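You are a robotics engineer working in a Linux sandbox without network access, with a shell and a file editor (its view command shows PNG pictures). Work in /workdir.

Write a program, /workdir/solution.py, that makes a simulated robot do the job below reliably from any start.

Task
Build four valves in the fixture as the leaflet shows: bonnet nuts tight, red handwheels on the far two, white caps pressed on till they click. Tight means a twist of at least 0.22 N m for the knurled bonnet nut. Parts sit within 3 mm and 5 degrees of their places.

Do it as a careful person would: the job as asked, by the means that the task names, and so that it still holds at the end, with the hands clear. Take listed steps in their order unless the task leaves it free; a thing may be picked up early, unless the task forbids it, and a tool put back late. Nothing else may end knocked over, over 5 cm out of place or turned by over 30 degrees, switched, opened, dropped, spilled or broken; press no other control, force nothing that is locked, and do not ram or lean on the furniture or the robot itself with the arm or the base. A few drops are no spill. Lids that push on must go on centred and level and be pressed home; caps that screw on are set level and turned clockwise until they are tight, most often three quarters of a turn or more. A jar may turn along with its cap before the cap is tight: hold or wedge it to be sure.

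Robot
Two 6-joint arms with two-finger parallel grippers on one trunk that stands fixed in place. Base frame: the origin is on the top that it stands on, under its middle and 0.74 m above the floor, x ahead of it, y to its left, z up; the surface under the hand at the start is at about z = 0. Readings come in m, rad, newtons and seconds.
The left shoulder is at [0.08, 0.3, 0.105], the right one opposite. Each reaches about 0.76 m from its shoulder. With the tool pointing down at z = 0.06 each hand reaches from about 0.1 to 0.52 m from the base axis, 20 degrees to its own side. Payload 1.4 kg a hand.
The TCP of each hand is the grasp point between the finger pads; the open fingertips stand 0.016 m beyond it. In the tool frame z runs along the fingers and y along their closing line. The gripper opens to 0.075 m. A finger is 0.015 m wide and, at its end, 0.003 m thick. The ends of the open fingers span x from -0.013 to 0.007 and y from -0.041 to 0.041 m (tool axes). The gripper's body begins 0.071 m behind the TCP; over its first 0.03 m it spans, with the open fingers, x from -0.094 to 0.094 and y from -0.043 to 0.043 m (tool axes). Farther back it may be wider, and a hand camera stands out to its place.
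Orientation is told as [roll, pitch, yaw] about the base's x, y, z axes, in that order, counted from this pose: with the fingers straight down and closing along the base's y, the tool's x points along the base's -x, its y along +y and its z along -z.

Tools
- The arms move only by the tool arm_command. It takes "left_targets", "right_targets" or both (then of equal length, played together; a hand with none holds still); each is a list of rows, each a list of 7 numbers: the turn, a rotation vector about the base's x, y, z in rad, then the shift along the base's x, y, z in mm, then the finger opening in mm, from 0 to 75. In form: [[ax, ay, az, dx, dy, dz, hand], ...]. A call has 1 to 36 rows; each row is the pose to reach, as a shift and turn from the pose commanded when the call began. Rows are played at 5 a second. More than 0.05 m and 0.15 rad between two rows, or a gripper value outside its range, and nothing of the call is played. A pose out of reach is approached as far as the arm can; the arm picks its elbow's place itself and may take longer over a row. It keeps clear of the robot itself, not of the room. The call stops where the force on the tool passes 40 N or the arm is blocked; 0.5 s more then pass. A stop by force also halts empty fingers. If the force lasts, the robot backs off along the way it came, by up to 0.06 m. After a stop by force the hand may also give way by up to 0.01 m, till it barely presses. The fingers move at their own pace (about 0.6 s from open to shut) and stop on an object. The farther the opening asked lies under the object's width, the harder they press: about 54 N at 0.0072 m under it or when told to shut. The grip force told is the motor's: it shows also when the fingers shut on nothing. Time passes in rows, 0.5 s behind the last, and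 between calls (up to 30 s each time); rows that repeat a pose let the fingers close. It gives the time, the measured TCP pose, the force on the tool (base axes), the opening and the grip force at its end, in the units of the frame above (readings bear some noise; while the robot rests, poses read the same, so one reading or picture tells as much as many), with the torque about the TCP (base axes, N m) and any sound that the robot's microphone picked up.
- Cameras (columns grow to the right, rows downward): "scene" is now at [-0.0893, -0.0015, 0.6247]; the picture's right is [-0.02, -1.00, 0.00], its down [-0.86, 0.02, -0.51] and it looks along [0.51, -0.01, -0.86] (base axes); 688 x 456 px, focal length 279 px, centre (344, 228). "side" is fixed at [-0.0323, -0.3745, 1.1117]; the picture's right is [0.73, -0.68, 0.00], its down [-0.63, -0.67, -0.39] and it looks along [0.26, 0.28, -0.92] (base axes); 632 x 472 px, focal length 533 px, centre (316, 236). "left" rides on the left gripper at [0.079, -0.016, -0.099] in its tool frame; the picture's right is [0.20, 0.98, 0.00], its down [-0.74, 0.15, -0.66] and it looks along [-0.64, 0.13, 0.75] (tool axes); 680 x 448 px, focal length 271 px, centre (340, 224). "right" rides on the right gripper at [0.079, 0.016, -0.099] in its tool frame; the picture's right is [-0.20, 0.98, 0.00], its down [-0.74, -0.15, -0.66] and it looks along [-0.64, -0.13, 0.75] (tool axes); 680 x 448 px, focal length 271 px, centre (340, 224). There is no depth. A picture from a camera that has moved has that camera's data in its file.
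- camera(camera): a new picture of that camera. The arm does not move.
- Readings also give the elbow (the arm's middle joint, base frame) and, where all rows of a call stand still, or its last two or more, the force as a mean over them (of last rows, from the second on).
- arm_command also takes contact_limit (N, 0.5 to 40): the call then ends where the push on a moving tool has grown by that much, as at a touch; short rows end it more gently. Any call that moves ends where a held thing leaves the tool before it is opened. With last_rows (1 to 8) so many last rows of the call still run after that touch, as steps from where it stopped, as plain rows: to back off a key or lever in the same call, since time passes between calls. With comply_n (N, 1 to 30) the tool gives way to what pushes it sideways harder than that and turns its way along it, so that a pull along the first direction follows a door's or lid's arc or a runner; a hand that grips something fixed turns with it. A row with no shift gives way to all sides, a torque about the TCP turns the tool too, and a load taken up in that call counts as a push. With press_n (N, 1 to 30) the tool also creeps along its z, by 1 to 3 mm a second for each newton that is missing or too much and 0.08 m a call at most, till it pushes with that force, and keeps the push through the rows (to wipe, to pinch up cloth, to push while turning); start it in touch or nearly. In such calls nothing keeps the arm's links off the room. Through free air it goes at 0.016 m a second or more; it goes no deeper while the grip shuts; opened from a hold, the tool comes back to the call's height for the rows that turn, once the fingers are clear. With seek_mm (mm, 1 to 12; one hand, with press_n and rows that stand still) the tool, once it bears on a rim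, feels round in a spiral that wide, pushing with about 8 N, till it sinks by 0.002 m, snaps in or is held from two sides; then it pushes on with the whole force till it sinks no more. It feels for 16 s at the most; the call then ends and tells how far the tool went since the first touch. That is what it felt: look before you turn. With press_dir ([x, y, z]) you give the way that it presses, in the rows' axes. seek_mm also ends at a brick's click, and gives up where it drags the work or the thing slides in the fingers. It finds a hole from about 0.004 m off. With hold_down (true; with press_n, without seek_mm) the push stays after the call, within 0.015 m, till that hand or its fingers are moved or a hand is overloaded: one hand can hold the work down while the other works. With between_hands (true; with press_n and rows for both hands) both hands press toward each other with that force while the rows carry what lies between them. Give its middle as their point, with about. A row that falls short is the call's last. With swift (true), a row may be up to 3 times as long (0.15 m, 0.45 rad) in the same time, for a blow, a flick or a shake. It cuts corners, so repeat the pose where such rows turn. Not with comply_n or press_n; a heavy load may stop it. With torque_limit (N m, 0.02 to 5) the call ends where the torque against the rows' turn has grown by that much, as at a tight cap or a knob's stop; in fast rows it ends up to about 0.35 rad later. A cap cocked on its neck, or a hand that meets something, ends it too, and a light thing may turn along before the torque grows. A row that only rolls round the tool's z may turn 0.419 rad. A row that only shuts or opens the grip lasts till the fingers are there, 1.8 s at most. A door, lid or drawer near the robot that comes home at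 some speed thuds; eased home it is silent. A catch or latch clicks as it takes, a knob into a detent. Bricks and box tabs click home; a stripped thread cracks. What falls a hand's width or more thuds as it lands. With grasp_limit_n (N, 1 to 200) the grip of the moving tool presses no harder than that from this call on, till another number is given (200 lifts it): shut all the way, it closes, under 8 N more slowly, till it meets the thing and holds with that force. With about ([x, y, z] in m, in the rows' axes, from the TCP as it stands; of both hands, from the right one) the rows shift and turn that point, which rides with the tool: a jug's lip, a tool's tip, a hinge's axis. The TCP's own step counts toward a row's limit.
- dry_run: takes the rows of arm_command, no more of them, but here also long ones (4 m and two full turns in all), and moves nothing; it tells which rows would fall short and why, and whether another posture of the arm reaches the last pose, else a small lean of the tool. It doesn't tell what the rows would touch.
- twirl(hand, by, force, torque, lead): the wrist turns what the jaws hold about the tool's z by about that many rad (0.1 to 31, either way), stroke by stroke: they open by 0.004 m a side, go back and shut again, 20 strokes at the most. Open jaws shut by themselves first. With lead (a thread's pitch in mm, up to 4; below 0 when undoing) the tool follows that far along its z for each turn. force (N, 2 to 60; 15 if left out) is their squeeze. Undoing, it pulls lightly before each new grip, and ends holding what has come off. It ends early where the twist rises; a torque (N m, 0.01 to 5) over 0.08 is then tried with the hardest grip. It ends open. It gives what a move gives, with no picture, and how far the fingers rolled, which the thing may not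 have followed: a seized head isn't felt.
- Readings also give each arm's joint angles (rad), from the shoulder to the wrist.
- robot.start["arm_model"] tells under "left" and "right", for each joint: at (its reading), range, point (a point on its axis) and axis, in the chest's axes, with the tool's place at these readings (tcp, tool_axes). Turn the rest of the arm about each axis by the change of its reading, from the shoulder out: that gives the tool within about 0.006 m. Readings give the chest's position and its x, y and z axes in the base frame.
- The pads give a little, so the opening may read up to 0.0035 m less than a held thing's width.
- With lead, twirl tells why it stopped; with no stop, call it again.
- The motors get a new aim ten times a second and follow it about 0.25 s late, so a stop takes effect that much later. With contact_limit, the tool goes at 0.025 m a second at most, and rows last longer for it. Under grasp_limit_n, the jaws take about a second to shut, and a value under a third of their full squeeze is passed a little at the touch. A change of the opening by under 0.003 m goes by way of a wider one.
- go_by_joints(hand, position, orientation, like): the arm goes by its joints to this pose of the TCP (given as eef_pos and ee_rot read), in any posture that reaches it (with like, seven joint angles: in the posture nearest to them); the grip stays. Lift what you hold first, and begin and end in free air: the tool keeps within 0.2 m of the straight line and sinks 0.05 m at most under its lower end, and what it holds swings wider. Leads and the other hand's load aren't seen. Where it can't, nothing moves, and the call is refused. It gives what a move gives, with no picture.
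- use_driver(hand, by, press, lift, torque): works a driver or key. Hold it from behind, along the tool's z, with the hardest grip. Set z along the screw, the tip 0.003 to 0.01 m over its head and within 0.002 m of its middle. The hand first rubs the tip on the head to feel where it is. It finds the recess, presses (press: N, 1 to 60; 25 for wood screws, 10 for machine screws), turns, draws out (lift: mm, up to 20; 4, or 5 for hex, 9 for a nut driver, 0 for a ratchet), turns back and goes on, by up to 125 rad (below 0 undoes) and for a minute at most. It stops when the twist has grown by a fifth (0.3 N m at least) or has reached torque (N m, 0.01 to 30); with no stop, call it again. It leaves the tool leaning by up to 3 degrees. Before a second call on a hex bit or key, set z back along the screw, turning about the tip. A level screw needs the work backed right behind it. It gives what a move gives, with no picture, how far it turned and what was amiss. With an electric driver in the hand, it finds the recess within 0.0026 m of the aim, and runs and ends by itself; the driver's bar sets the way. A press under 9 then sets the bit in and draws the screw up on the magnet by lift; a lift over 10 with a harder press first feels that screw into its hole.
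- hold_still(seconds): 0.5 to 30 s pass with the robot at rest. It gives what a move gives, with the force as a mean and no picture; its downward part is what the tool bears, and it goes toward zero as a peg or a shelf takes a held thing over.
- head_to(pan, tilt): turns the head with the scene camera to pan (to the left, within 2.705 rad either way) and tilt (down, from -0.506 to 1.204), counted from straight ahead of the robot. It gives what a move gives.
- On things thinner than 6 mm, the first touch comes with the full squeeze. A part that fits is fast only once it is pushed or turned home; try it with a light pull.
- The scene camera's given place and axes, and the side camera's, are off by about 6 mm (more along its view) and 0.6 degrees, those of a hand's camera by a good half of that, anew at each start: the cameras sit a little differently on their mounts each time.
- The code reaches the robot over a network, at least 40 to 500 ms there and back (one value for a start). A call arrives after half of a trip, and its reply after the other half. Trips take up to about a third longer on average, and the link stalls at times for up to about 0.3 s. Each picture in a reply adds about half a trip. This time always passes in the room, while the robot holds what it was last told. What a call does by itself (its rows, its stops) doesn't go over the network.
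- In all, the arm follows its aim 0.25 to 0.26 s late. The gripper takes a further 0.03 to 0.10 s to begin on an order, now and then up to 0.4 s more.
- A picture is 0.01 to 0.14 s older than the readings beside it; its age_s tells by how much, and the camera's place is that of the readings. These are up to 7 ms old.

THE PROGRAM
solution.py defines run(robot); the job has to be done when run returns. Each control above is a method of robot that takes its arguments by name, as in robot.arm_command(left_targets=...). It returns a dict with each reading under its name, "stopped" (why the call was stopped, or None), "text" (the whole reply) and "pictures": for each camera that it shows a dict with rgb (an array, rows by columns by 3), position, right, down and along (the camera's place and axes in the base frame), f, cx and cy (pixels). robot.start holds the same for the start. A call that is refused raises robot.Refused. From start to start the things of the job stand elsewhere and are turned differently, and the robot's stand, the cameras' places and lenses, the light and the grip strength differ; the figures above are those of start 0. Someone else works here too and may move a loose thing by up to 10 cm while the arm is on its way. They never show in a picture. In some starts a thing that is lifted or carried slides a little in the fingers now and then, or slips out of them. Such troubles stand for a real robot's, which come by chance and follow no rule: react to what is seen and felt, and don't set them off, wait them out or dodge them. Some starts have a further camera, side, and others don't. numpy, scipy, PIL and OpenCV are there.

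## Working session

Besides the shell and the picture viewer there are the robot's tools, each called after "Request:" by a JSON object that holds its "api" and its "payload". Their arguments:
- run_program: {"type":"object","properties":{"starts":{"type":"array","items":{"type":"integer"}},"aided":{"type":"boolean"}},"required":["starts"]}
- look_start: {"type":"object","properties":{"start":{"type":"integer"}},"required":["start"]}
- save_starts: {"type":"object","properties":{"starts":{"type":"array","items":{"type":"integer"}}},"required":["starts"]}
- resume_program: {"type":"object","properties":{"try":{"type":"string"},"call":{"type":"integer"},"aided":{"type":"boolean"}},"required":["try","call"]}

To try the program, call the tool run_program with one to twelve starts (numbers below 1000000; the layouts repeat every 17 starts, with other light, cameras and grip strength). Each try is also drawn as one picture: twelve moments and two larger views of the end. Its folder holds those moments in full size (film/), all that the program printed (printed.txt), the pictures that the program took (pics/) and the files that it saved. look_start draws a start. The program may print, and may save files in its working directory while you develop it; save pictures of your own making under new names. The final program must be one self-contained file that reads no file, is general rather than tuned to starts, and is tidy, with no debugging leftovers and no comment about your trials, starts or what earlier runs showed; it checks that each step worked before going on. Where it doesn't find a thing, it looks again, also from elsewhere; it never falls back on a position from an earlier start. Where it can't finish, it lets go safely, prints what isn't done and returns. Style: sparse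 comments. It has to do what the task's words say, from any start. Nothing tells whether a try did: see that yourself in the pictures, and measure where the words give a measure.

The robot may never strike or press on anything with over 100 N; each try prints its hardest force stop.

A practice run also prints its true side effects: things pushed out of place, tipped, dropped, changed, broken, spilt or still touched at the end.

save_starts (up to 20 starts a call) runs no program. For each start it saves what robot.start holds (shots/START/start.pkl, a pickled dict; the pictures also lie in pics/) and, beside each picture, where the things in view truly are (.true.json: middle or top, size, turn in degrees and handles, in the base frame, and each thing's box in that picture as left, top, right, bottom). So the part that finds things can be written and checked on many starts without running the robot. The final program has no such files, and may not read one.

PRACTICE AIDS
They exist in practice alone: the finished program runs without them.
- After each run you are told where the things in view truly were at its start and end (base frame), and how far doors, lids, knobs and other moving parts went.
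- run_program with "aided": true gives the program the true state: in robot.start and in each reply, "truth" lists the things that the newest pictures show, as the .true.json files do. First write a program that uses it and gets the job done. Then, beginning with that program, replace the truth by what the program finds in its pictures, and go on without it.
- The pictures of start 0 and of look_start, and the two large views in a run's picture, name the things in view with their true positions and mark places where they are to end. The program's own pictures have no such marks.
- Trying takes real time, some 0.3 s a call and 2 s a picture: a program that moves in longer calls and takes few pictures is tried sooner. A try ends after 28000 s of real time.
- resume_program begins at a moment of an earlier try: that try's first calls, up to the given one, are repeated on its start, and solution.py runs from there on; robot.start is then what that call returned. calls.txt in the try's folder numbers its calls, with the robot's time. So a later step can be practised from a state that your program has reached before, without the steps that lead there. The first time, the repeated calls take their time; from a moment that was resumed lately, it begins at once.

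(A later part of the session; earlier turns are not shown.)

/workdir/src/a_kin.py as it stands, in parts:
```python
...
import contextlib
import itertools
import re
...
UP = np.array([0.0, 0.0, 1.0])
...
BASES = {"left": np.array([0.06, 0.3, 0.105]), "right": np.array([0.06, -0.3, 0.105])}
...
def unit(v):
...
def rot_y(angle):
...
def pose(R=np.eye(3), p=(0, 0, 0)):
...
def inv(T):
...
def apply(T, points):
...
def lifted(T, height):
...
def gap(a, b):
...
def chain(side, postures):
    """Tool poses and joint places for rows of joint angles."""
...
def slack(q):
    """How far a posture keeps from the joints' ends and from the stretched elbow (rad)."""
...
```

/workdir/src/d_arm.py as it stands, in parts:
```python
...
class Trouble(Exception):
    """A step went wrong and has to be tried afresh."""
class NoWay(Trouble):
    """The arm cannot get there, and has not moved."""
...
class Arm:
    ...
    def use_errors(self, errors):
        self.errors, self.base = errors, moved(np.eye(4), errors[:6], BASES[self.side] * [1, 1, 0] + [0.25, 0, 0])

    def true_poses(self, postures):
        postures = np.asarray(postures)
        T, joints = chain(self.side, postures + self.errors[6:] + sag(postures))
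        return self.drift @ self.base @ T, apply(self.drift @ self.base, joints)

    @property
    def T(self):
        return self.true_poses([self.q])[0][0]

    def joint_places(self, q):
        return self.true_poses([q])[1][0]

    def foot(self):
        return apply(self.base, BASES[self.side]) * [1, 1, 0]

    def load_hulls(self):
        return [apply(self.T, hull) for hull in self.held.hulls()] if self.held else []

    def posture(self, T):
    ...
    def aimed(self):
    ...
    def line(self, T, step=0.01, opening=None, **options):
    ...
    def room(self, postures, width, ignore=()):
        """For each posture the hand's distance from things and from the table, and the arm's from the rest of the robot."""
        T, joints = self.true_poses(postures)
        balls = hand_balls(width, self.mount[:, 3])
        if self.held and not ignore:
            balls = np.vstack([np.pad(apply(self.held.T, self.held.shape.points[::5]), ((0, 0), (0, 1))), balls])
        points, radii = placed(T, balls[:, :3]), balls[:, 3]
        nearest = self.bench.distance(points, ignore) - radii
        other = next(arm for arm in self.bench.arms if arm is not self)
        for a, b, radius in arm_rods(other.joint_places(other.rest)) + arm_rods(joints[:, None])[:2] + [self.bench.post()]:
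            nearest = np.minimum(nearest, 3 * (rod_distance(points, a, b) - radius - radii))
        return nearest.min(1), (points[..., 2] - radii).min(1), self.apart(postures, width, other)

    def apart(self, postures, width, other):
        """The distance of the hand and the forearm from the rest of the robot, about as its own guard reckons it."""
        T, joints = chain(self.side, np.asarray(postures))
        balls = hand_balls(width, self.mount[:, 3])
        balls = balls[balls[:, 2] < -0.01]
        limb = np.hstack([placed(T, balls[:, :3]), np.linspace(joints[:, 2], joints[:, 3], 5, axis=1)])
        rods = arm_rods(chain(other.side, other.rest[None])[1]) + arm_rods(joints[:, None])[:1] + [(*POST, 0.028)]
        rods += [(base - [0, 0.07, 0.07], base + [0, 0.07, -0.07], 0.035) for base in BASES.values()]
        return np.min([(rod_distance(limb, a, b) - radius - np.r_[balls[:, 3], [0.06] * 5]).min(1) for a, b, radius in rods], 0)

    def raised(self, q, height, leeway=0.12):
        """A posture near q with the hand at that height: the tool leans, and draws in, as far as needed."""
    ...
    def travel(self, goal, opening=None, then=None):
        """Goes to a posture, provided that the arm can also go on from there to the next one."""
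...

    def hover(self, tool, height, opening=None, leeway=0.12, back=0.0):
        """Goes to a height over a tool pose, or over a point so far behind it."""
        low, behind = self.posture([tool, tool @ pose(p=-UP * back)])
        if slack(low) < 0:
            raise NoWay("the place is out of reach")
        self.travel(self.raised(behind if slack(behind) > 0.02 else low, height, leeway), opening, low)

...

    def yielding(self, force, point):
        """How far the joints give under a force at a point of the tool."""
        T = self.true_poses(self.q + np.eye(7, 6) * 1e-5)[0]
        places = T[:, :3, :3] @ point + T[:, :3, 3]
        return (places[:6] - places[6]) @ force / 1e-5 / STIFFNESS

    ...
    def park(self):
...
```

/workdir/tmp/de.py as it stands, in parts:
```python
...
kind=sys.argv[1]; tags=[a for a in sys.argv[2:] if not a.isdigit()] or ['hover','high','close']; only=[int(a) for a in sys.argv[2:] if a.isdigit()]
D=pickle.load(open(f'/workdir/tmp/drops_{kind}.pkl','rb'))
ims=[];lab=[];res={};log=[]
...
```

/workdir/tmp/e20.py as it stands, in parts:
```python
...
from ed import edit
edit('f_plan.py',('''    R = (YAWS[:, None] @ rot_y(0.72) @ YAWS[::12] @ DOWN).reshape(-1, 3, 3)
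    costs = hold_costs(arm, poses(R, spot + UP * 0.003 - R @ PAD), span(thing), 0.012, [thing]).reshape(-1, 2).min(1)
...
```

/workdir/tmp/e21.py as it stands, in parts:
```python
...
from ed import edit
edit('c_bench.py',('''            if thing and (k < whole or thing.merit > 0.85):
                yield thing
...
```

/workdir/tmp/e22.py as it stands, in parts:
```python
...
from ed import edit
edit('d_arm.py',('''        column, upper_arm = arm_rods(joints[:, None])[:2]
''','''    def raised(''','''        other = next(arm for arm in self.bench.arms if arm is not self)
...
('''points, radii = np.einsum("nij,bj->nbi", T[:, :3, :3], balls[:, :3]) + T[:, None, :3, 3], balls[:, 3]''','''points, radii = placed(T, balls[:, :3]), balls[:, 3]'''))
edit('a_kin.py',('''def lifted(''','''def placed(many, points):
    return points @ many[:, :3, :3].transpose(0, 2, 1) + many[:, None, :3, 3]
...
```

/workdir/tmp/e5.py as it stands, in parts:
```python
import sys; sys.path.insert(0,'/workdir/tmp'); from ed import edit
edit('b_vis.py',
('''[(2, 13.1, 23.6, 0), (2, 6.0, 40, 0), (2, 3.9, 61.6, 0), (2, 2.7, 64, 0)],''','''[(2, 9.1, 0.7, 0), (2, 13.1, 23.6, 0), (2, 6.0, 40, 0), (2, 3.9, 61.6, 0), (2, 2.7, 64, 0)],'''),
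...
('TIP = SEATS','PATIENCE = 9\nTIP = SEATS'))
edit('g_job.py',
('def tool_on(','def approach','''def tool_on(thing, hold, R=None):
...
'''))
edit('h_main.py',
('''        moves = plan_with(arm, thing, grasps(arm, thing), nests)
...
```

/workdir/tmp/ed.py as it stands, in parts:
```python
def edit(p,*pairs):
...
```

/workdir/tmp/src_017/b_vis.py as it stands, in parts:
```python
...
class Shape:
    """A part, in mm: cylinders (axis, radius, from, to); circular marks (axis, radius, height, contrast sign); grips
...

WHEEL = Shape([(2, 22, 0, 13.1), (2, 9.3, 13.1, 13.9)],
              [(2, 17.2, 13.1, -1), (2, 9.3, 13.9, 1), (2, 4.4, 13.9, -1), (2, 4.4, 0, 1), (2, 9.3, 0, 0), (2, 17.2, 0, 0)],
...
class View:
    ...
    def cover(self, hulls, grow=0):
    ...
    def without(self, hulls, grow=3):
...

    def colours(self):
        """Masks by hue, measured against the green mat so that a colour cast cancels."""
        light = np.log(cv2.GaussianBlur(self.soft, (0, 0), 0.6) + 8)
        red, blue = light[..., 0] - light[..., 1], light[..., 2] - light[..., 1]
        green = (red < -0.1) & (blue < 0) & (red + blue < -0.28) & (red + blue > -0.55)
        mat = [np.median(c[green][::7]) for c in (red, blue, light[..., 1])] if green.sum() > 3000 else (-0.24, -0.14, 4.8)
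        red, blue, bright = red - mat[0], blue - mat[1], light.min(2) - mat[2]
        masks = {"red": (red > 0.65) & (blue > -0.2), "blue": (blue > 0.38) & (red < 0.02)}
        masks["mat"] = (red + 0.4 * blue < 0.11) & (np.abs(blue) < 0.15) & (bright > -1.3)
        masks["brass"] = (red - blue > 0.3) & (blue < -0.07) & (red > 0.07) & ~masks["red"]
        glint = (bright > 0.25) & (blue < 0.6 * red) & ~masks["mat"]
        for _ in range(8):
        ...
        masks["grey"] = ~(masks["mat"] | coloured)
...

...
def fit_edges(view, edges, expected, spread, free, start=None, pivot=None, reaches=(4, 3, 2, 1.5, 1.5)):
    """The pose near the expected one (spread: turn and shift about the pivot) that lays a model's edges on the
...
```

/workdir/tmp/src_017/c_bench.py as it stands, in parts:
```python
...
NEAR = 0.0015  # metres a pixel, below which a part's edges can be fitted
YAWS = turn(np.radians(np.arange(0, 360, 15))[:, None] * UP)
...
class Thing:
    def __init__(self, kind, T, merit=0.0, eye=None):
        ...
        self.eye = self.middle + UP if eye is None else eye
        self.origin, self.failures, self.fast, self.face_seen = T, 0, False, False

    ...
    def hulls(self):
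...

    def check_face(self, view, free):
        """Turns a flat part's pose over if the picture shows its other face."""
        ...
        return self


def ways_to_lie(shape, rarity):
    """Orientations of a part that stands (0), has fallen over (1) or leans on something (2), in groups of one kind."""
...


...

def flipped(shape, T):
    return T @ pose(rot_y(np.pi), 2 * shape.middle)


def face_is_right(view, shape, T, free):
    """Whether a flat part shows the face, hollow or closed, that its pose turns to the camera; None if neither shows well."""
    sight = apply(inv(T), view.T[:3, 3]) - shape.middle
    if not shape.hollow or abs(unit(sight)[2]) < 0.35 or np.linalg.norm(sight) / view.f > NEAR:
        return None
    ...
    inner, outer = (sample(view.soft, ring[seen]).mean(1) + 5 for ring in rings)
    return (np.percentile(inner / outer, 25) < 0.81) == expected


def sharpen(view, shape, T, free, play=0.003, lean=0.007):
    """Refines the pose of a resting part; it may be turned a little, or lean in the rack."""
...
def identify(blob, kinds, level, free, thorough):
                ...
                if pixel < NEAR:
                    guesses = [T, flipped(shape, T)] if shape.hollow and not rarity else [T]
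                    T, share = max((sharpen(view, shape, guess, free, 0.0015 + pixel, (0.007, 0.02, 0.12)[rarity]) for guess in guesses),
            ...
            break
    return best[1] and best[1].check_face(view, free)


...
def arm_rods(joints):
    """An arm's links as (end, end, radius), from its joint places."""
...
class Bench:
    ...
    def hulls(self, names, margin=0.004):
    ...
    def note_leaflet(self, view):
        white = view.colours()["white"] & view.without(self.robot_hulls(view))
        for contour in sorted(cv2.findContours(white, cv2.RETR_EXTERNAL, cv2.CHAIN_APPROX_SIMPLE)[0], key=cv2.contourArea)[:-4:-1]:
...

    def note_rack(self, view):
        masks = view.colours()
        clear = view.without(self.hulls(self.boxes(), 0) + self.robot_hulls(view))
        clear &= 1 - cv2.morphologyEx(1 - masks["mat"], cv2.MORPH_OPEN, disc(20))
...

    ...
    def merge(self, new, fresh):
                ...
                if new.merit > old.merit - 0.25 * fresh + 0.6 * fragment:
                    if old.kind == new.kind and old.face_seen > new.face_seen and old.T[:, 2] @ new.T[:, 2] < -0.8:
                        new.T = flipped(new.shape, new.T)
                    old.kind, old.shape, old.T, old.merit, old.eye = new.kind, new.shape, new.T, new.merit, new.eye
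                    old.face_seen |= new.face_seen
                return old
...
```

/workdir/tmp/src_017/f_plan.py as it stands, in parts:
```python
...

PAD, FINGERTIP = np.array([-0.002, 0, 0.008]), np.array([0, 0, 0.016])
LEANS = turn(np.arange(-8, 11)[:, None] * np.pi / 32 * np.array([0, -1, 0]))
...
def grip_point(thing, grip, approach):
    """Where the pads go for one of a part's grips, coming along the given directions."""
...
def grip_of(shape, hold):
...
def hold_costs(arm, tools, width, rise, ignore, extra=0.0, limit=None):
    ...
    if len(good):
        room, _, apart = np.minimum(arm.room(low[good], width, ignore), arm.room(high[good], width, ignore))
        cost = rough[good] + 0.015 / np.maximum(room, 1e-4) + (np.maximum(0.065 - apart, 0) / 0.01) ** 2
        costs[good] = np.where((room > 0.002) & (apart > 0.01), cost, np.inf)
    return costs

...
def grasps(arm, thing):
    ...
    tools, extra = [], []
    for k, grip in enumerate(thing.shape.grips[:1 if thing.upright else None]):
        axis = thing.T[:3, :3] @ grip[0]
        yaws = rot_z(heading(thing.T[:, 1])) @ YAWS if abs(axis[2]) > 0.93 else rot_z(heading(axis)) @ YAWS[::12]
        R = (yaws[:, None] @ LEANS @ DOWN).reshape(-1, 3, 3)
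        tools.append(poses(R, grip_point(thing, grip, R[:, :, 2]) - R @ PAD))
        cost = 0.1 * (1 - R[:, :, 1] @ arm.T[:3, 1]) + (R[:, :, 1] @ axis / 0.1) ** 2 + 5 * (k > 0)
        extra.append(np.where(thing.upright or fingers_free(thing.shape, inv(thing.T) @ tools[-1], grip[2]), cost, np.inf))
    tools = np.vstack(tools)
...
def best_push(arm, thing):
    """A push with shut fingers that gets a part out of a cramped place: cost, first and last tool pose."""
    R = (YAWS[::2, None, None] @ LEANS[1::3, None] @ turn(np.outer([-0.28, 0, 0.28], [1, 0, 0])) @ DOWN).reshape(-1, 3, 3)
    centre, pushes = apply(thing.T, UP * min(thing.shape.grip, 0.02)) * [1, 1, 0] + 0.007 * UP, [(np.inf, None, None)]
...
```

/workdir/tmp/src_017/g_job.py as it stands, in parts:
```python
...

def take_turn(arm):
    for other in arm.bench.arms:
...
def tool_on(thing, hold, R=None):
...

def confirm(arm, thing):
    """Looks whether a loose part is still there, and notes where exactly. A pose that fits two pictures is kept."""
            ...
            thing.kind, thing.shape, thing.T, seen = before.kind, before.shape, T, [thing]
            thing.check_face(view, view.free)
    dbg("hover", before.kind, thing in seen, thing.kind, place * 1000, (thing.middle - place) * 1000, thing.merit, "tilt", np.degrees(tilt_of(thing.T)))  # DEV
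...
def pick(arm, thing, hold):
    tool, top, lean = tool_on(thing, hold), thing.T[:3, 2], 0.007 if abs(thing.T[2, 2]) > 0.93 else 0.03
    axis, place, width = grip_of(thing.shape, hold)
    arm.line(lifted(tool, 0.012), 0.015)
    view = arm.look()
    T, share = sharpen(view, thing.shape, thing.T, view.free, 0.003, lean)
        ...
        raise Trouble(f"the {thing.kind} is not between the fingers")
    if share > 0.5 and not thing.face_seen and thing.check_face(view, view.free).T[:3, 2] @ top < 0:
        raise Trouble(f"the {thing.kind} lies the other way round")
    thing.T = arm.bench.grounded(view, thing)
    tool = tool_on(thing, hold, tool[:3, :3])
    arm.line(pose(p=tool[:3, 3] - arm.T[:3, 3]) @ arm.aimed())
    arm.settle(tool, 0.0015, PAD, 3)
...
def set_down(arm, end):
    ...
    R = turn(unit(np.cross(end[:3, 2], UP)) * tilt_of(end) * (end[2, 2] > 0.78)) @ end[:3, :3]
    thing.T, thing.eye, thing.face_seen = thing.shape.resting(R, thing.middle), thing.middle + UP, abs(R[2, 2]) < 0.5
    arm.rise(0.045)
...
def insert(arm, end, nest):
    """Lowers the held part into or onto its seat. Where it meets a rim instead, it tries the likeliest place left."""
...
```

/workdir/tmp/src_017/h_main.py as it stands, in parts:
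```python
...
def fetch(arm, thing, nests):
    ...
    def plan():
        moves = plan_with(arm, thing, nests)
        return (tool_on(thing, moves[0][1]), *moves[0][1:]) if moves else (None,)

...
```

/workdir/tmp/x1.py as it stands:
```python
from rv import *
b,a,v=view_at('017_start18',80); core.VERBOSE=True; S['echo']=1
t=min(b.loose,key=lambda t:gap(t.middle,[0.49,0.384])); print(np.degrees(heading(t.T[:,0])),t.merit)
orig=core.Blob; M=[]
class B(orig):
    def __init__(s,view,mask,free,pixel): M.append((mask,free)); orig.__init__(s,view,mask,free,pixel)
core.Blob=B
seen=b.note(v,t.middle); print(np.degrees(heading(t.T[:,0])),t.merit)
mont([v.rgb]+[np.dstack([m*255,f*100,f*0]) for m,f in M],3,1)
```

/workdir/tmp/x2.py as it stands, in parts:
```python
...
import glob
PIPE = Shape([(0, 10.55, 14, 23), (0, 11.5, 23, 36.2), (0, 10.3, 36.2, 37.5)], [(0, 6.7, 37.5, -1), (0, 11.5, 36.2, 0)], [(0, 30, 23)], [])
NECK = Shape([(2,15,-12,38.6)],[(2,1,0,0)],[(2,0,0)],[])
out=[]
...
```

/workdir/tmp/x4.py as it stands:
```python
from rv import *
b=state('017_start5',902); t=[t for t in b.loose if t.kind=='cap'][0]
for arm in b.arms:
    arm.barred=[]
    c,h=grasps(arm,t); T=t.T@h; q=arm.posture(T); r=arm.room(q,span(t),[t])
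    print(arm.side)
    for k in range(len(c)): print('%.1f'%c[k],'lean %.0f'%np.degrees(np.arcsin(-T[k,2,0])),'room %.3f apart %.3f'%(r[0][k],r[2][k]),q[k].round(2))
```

```bash
cd /workdir; cat > tmp/e23.py <<'E'
import sys; sys.path.insert(0,'/workdir/tmp')
from ed import edit
edit('d_arm.py',('''    def hover(self''','''    def yielding(''','''    def above(self, tool, height):
        """The pose that much higher; where the robot's own body is close, it is reached along the fingers."""
        upward, backward = lifted(tool, height), tool @ pose(p=UP * height / min(tool[2, 2], -0.5))
        apart = self.apart(self.posture([upward, backward]), self.width)
        return backward if apart[0] + 0.002 < min(apart[1], 0.035) else upward

    def hover(self, tool, height, opening=None, leeway=0.12, back=0.0):
        """Goes to a height over a tool pose, or over a point so far behind it."""
        behind = tool @ pose(p=-UP * back)
        low, high = self.posture([tool, lifted(self.above(behind, 0.05), -0.05)])
        if slack(low) < 0:
            raise NoWay("the place is out of reach")
        self.travel(self.raised(high if slack(high) > 0.02 else low, height, leeway), opening, low)

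    def rise(self, height):
        below = self.posture(lifted(self.above(self.aimed(), height), -height))
        goal = self.true_poses([self.raised(below, self.T[2, 3] + height)])[0][0]
        if not (self.line(goal, 0.012) or self.line(goal, 0.006)):
            raise Trouble("the hand is caught")

'''),
('''        other = next(arm for arm in self.bench.arms if arm is not self)
        for a, b, radius in arm_rods(other.joint_places(other.rest)) +''','''        for a, b, radius in arm_rods(self.other.joint_places(self.other.rest)) +'''),
('self.apart(postures, width, other)','self.apart(postures, width)'),
('def apart(self, postures, width, other)','def apart(self, postures, width)'),
('arm_rods(chain(other.side, other.rest[None])[1])','arm_rods(chain(self.other.side, self.other.rest[None])[1])'),
('''    def joint_places(''','''    @property
    def other(self):
        return next(arm for arm in self.bench.arms if arm is not self)

    def joint_places('''))
edit('f_plan.py',('''PAD, FINGERTIP = np.array([-0.002, 0, 0.008]), np.array([0, 0, 0.016])''','''PAD, PAD_END, FINGERTIP = np.array([[-0.002, 0, 0.008], [0.0005, 0, 0.012], [0, 0, 0.016]])'''),
('''        room, _, apart = np.minimum(arm.room(low[good], width, ignore), arm.room(high[good], width, ignore))
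        cost = rough[good] + 0.015 / np.maximum(room, 1e-4) + (np.maximum(0.065 - apart, 0) / 0.01) ** 2
        costs[good] = np.where((room > 0.002) & (apart > 0.01), cost, np.inf)
''','''        room, _, apart = arm.room(low[good], width, ignore)
        room = np.minimum(room, arm.room(high[good], width, ignore)[0])
        cost = rough[good] + 0.015 / np.maximum(room, 1e-4) + (np.maximum(0.045 - apart, 0) / 0.004) ** 2
        costs[good] = np.where((room > 0.002) & (apart > 0.006), cost, np.inf)
'''),
('''    for k, grip in enumerate(thing.shape.grips[:1 if thing.upright else None]):
''','''    cramped = gap(list(BASES.values()), thing.middle).min() < 0.13
    for (k, grip), pad in itertools.product(enumerate(thing.shape.grips[:1 if thing.upright else None]), [PAD, PAD_END][:1 + cramped]):
'''),
('''grip_point(thing, grip, R[:, :, 2]) - R @ PAD))
        cost = 0.1 * (1 - R[:, :, 1] @ arm.T[:3, 1]) + (R[:, :, 1] @ axis / 0.1) ** 2 + 5 * (k > 0)
''','''grip_point(thing, grip, R[:, :, 2]) - R @ pad))
        cost = 0.1 * (1 - R[:, :, 1] @ arm.T[:3, 1]) + (R[:, :, 1] @ axis / 0.1) ** 2 + 5 * (k > 0) + 9 * (pad is PAD_END)
'''),
('LEANS[1::3, None]','LEANS[::3, None]'))
edit('g_job.py',('def take_turn(','def confirm(',''),
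('''    tool, top, lean = tool_on(thing, hold), thing.T[:3, 2], 0.007 if abs(thing.T[2, 2]) > 0.93 else 0.03
    axis, place, width = grip_of(thing.shape, hold)
    arm.line(lifted(tool, 0.012), 0.015)
''','''    tool, lean = thing.T @ hold, 0.007 if abs(thing.T[2, 2]) > 0.93 else 0.03
    grip = axis, place, width = grip_of(thing.shape, hold)
    pad = apply(inv(tool), grip_point(thing, grip, tool[:3, 2]))
    arm.line(arm.above(tool, 0.012), 0.015)
'''),
('''    if share > 0.5 and not thing.face_seen and thing.check_face(view, view.free).T[:3, 2] @ top < 0:
        raise Trouble(f"the {thing.kind} lies the other way round")
''','''    if (thing.kind == "body" or (share > 0.5 and not thing.sure)) and thing.check_side(view, view.free):
        raise Trouble(f"the {thing.kind} faces another way")
'''),
('''    tool = tool_on(thing, hold, tool[:3, :3])
''','''    tool[:3, 3] += grip_point(thing, grip, tool[:3, 2]) - apply(tool, pad)
'''),
('thing.check_face(view, view.free)','thing.check_side(view, view.free)'),
('thing.face_seen = thing.shape','thing.sure = thing.shape'))
edit('h_main.py',('take_turn(arm)','arm.other.park()'),('tool_on(thing, moves[0][1])','thing.T @ moves[0][1]'))
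edit('a_kin.py',('''WHEEL = Shape(''','''PIPE = Shape([(0, 10.55, 14, 23), (0, 11.5, 23, 36.2), (0, 10.3, 36.2, 37.5)], [(0, 6.7, 37.5, -1), (0, 11.5, 36.2, 0)], [(0, 30, 23)], [])
WHEEL = Shape('''))
edit('b_vis.py',('''    def colours(self):''','''    @functools.cached_property
    def colours(self):'''))
edit('a_kin.py',('import itertools','import functools\nimport itertools'))
edit('c_bench.py',('self.fast, self.face_seen','self.fast, self.sure'),
('    def check_face(','def ways_to_lie','''    def check_side(self, view, free):
        """Takes that one of the look-alike poses which the picture speaks for; tells whether it is another than before."""
        k = (shown_face if self.shape.hollow else open_side)(view, self.shape, self.T, free)
        self.sure |= k is not None
        if self.shape.hollow and not self.sure:
            k = int(self.T[2, 2] < -0.9)
        if k:
            self.T = sharpen(view, self.shape, lookalikes(self.shape, self.T)[k], free)[0]
        return bool(k)


'''),
('def flipped(','    sight = apply(inv(T)','''def lookalikes(shape, T):
    """Poses that an outline hardly tells apart: a flat part either way up, a standing body by quarter turns."""
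    if shape.hollow:
        return [T, T @ pose(rot_y(np.pi), 2 * shape.middle)]
    return [T] if shape.round or T[2, 2] < 0.93 else [T @ pose(R) for R in YAWS[::6]]


def open_side(view, shape, T, free):
    """The quarter turns that bring a standing body's side without a pipe to where the picture shows none; None if in doubt."""
    sides, signs = lookalikes(shape, T), []
    if len(sides) < 4 or np.linalg.norm((T - view.T)[:3, 3]) / view.f > NEAR:
        return None
    for side in sides:
        others = [apply(other, PIPE.points) for other in sides if other is not side]
        drawn, clear = view.cover([apply(side, PIPE.points)]), free & view.without(others + [apply(T, np.vstack(shape.hulls[8:]))], 2)
        share = fit_edges(view, PIPE.edges, side, [0.002, 0.002, 0.02, 0.0005, 0.0005, 0.0005], clear, reaches=(2, 1.5))[1]
        area = (drawn & clear).sum() + 1
        metal = (drawn & clear & view.colours["pale"]).sum() / area
        signs.append(min(1, 6 * area / (drawn.sum() + 99)) * (np.sqrt(metal * share) - 0.35))
    return np.argmin(signs) if np.ptp(sorted(signs)[:2]) > 0.12 else None


def shown_face(view, shape, T, free):
    """0 if a flat part shows the face, hollow or closed, that its pose turns to the camera, 1 if the other; None if in doubt."""
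'''),
('if not shape.hollow or abs(unit(sight)','if abs(unit(sight)'),
('return (np.percentile(inner / outer, 25) < 0.81) == expected','return int((np.percentile(inner / outer, 25) < 0.81) != expected)'),
('[T, flipped(shape, T)] if shape.hollow','lookalikes(shape, T) if shape.hollow'),
('''    return best[1] and best[1].check_face(view, free)
''','''    if best[1]:
        best[1].check_side(view, free)
    return best[1]
'''),
('''                    if old.kind == new.kind and old.face_seen > new.face_seen and old.T[:, 2] @ new.T[:, 2] < -0.8:
                        new.T = flipped(new.shape, new.T)
''','''                    if old.kind == new.kind and old.sure > new.sure:
                        axis = 2 * new.shape.round
                        new.T = next((T for T in lookalikes(new.shape, new.T) if T[:, axis] @ old.T[:, axis] > 0.8), new.T)
'''),
('old.face_seen |= new.face_seen','old.sure |= new.sure'),
('white = view.colours()["white"]','white = view.colours["white"]'),
('''        masks = view.colours()
        clear = view.without(self.hulls(self''','''        masks = view.colours
        clear = view.without(self.hulls(self'''),
('masks = view.colours()','masks = dict(view.colours)'))
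E
python3 tmp/e23.py; python3 build.py; cd tmp; python3 x4.py; sed -i 's/^t=min/for t in b.loose: t.sure=False\nt=min/' x1.py; python3 x1.py | tail -1; sed -n '/def open_side/,/def shown_face/p' ../src/c_bench.py | head -3; grep -n "colours()" ../lib/viz.py ../tmp/de.py
```

```text
left
43.9 lean -45 room 0.006 apart 0.028 [-0.25  0.35  0.76 -0.28 -0.17  0.16]
67.3 lean -39 room 0.010 apart 0.018 [-0.08  0.2   0.85 -0.33 -0.21  0.25]
73.4 lean -34 room 0.010 apart 0.016 [-0.1   0.09  0.89 -0.36 -0.19  0.29]
80.2 lean -28 room 0.010 apart 0.013 [-0.12 -0.03  0.92 -0.37 -0.17  0.32]
87.7 lean -23 room 0.010 apart 0.011 [-0.15 -0.15  0.96 -0.39 -0.15  0.37]
96.7 lean -17 room 0.010 apart 0.009 [-0.19 -0.27  0.99 -0.4  -0.13  0.42]
right
109.0 lean -45 room 0.006 apart 0.008 [ 1.21  1.03 -0.58 -0.64  0.75 -1.75]
113.2 lean -39 room 0.006 apart 0.007 [ 1.23  1.03 -0.64 -0.56  0.65 -1.75]
95.35107389403133 0.972997006480846Traceback (most recent call last):
  File "/workdir/tmp/e23.py", line 73, in <module>
    edit('a_kin.py',('''WHEEL = Shape(''','''PIPE = Shape([(0, 10.55, 14, 23), (0, 11.5, 23, 36.2), (0, 10.3, 36.2, 37.5)], [(0, 6.7, 37.5, -1), (0, 11.5, 36.2, 0)], [(0, 30, 23)], [])
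    ~~~~^^^^^^^^^^^^^^^^^^^^^^^^^^^^^^^^^^^^^^^^^^^^^^^^^^^^^^^^^^^^^^^^^^^^^^^^^^^^^^^^^^^^^^^^^^^^^^^^^^^^^^^^^^^^^^^^^^^^^^^^^^^^^^^^^^^^^^^^^^^^^^^^^^^^^^^^^^^^^^^^^^^^^^^^^^^^^^^^
    WHEEL = Shape('''))
    ^^^^^^^^^^^^^^^^^^^
  File "/workdir/tmp/ed.py", line 5, in edit
    old,new=pair; assert s.count(old)==1,(p,s.count(old),old); s=s.replace(old,new)
                         ^^^^^^^^^^^^^^^
AssertionError: ('/workdir/src/a_kin.py', 0, 'WHEEL = Shape(')
```

```bash
cd /workdir && ls && wc -l src/* && cat tmp/e23.py
```

```text
build.py
crop.py
lib
mont.py
pics
runs
shots
show.py
snaps.py
solution.py
src
start0
tmp
  133 src/a_kin.py
  315 src/b_vis.py
  317 src/c_bench.py
  317 src/d_arm.py
  106 src/e_survey.py
  188 src/f_plan.py
  298 src/g_job.py
  152 src/h_main.py
 1826 total
import sys; sys.path.insert(0,'/workdir/tmp')
from ed import edit
edit('d_arm.py',('''    def hover(self''','''    def yielding(''','''    def above(self, tool, height):
        """The pose that much higher; where the robot's own body is close, it is reached along the fingers."""
        upward, backward = lifted(tool, height), tool @ pose(p=UP * height / min(tool[2, 2], -0.5))
        apart = self.apart(self.posture([upward, backward]), self.width)
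        return backward if apart[0] + 0.002 < min(apart[1], 0.035) else upward

    def hover(self, tool, height, opening=None, leeway=0.12, back=0.0):
        """Goes to a height over a tool pose, or over a point so far behind it."""
        behind = tool @ pose(p=-UP * back)
        low, high = self.posture([tool, lifted(self.above(behind, 0.05), -0.05)])
        if slack(low) < 0:
            raise NoWay("the place is out of reach")
        self.travel(self.raised(high if slack(high) > 0.02 else low, height, leeway), opening, low)

    def rise(self, height):
        below = self.posture(lifted(self.above(self.aimed(), height), -height))
        goal = self.true_poses([self.raised(below, self.T[2, 3] + height)])[0][0]
        if not (self.line(goal, 0.012) or self.line(goal, 0.006)):
            raise Trouble("the hand is caught")

'''),
('''        other = next(arm for arm in self.bench.arms if arm is not self)
        for a, b, radius in arm_rods(other.joint_places(other.rest)) +''','''        for a, b, radius in arm_rods(self.other.joint_places(self.other.rest)) +'''),
('self.apart(postures, width, other)','self.apart(postures, width)'),
('def apart(self, postures, width, other)','def apart(self, postures, width)'),
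('arm_rods(chain(other.side, other.rest[None])[1])','arm_rods(chain(self.other.side, self.other.rest[None])[1])'),
('''    def joint_places(''','''    @property
    def other(self):
        return next(arm for arm in self.bench.arms if arm is not self)

    def joint_places('''))
edit('f_plan.py',('''PAD, FINGERTIP = np.array([-0.002, 0, 0.008]), np.array([0, 0, 0.016])''','''PAD, PAD_END, FINGERTIP = np.array([[-0.002, 0, 0.008], [0.0005, 0, 0.012], [0, 0, 0.016]])'''),
('''        room, _, apart = np.minimum(arm.room(low[good], width, ignore), arm.room(high[good], width, ignore))
        cost = rough[good] + 0.015 / np.maximum(room, 1e-4) + (np.maximum(0.065 - apart, 0) / 0.01) ** 2
        costs[good] = np.where((room > 0.002) & (apart > 0.01), cost, np.inf)
''','''        room, _, apart = arm.room(low[good], width, ignore)
        room = np.minimum(room, arm.room(high[good], width, ignore)[0])
        cost = rough[good] + 0.015 / np.maximum(room, 1e-4) + (np.maximum(0.045 - apart, 0) / 0.004) ** 2
        costs[good] = np.where((room > 0.002) & (apart > 0.006), cost, np.inf)
'''),
('''    for k, grip in enumerate(thing.shape.grips[:1 if thing.upright else None]):
''','''    cramped = gap(list(BASES.values()), thing.middle).min() < 0.13
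    for (k, grip), pad in itertools.product(enumerate(thing.shape.grips[:1 if thing.upright else None]), [PAD, PAD_END][:1 + cramped]):
'''),
('''grip_point(thing, grip, R[:, :, 2]) - R @ PAD))
        cost = 0.1 * (1 - R[:, :, 1] @ arm.T[:3, 1]) + (R[:, :, 1] @ axis / 0.1) ** 2 + 5 * (k > 0)
''','''grip_point(thing, grip, R[:, :, 2]) - R @ pad))
        cost = 0.1 * (1 - R[:, :, 1] @ arm.T[:3, 1]) + (R[:, :, 1] @ axis / 0.1) ** 2 + 5 * (k > 0) + 9 * (pad is PAD_END)
'''),
('LEANS[1::3, None]','LEANS[::3, None]'))
edit('g_job.py',('def take_turn(','def confirm(',''),
('''    tool, top, lean = tool_on(thing, hold), thing.T[:3, 2], 0.007 if abs(thing.T[2, 2]) > 0.93 else 0.03
    axis, place, width = grip_of(thing.shape, hold)
    arm.line(lifted(tool, 0.012), 0.015)
''','''    tool, lean = thing.T @ hold, 0.007 if abs(thing.T[2, 2]) > 0.93 else 0.03
    grip = axis, place, width = grip_of(thing.shape, hold)
    pad = apply(inv(tool), grip_point(thing, grip, tool[:3, 2]))
    arm.line(arm.above(tool, 0.012), 0.015)
'''),
('''    if share > 0.5 and not thing.face_seen and thing.check_face(view, view.free).T[:3, 2] @ top < 0:
        raise Trouble(f"the {thing.kind} lies the other way round")
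''','''    if (thing.kind == "body" or (share > 0.5 and not thing.sure)) and thing.check_side(view, view.free):
        raise Trouble(f"the {thing.kind} faces another way")
'''),
('''    tool = tool_on(thing, hold, tool[:3, :3])
''','''    tool[:3, 3] += grip_point(thing, grip, tool[:3, 2]) - apply(tool, pad)
'''),
('thing.check_face(view, view.free)','thing.check_side(view, view.free)'),
('thing.face_seen = thing.shape','thing.sure = thing.shape'))
edit('h_main.py',('take_turn(arm)','arm.other.park()'),('tool_on(thing, moves[0][1])','thing.T @ moves[0][1]'))
edit('a_kin.py',('''WHEEL = Shape(''','''PIPE = Shape([(0, 10.55, 14, 23), (0, 11.5, 23, 36.2), (0, 10.3, 36.2, 37.5)], [(0, 6.7, 37.5, -1), (0, 11.5, 36.2, 0)], [(0, 30, 23)], [])
WHEEL = Shape('''))
edit('b_vis.py',('''    def colours(self):''','''    @functools.cached_property
    def colours(self):'''))
edit('a_kin.py',('import itertools','import functools\nimport itertools'))
edit('c_bench.py',('self.fast, self.face_seen','self.fast, self.sure'),
('    def check_face(','def ways_to_lie','''    def check_side(self, view, free):
        """Takes that one of the look-alike poses which the picture speaks for; tells whether it is another than before."""
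        k = (shown_face if self.shape.hollow else open_side)(view, self.shape, self.T, free)
        self.sure |= k is not None
        if self.shape.hollow and not self.sure:
            k = int(self.T[2, 2] < -0.9)
        if k:
            self.T = sharpen(view, self.shape, lookalikes(self.shape, self.T)[k], free)[0]
        return bool(k)


'''),
('def flipped(','    sight = apply(inv(T)','''def lookalikes(shape, T):
    """Poses that an outline hardly tells apart: a flat part either way up, a standing body by quarter turns."""
    if shape.hollow:
        return [T, T @ pose(rot_y(np.pi), 2 * shape.middle)]
    return [T] if shape.round or T[2, 2] < 0.93 else [T @ pose(R) for R in YAWS[::6]]


def open_side(view, shape, T, free):
    """The quarter turns that bring a standing body's side without a pipe to where the picture shows none; None if in doubt."""
    sides, signs = lookalikes(shape, T), []
    if len(sides) < 4 or np.linalg.norm((T - view.T)[:3, 3]) / view.f > NEAR:
        return None
    for side in sides:
        others = [apply(other, PIPE.points) for other in sides if other is not side]
        drawn, clear = view.cover([apply(side, PIPE.points)]), free & view.without(others + [apply(T, np.vstack(shape.hulls[8:]))], 2)
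        share = fit_edges(view, PIPE.edges, side, [0.002, 0.002, 0.02, 0.0005, 0.0005, 0.0005], clear, reaches=(2, 1.5))[1]
        area = (drawn & clear).sum() + 1
        metal = (drawn & clear & view.colours["pale"]).sum() / area
        signs.append(min(1, 6 * area / (drawn.sum() + 99)) * (np.sqrt(metal * share) - 0.35))
    return np.argmin(signs) if np.ptp(sorted(signs)[:2]) > 0.12 else None


def shown_face(view, shape, T, free):
    """0 if a flat part shows the face, hollow or closed, that its pose turns to the camera, 1 if the other; None if in doubt."""
'''),
('if not shape.hollow or abs(unit(sight)','if abs(unit(sight)'),
('return (np.percentile(inner / outer, 25) < 0.81) == expected','return int((np.percentile(inner / outer, 25) < 0.81) != expected)'),
('[T, flipped(shape, T)] if shape.hollow','lookalikes(shape, T) if shape.hollow'),
('''    return best[1] and best[1].check_face(view, free)
''','''    if best[1]:
        best[1].check_side(view, free)
    return best[1]
'''),
('''                    if old.kind == new.kind and old.face_seen > new.face_seen and old.T[:, 2] @ new.T[:, 2] < -0.8:
                        new.T = flipped(new.shape, new.T)
''','''                    if old.kind == new.kind and old.sure > new.sure:
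                        axis = 2 * new.shape.round
                        new.T = next((T for T in lookalikes(new.shape, new.T) if T[:, axis] @ old.T[:, axis] > 0.8), new.T)
'''),
('old.face_seen |= new.face_seen','old.sure |= new.sure'),
('white = view.colours()["white"]','white = view.colours["white"]'),
('''        masks = view.colours()
        clear = view.without(self.hulls(self''','''        masks = view.colours
        clear = view.without(self.hulls(self'''),
('masks = view.colours()','masks = dict(view.colours)'))
```

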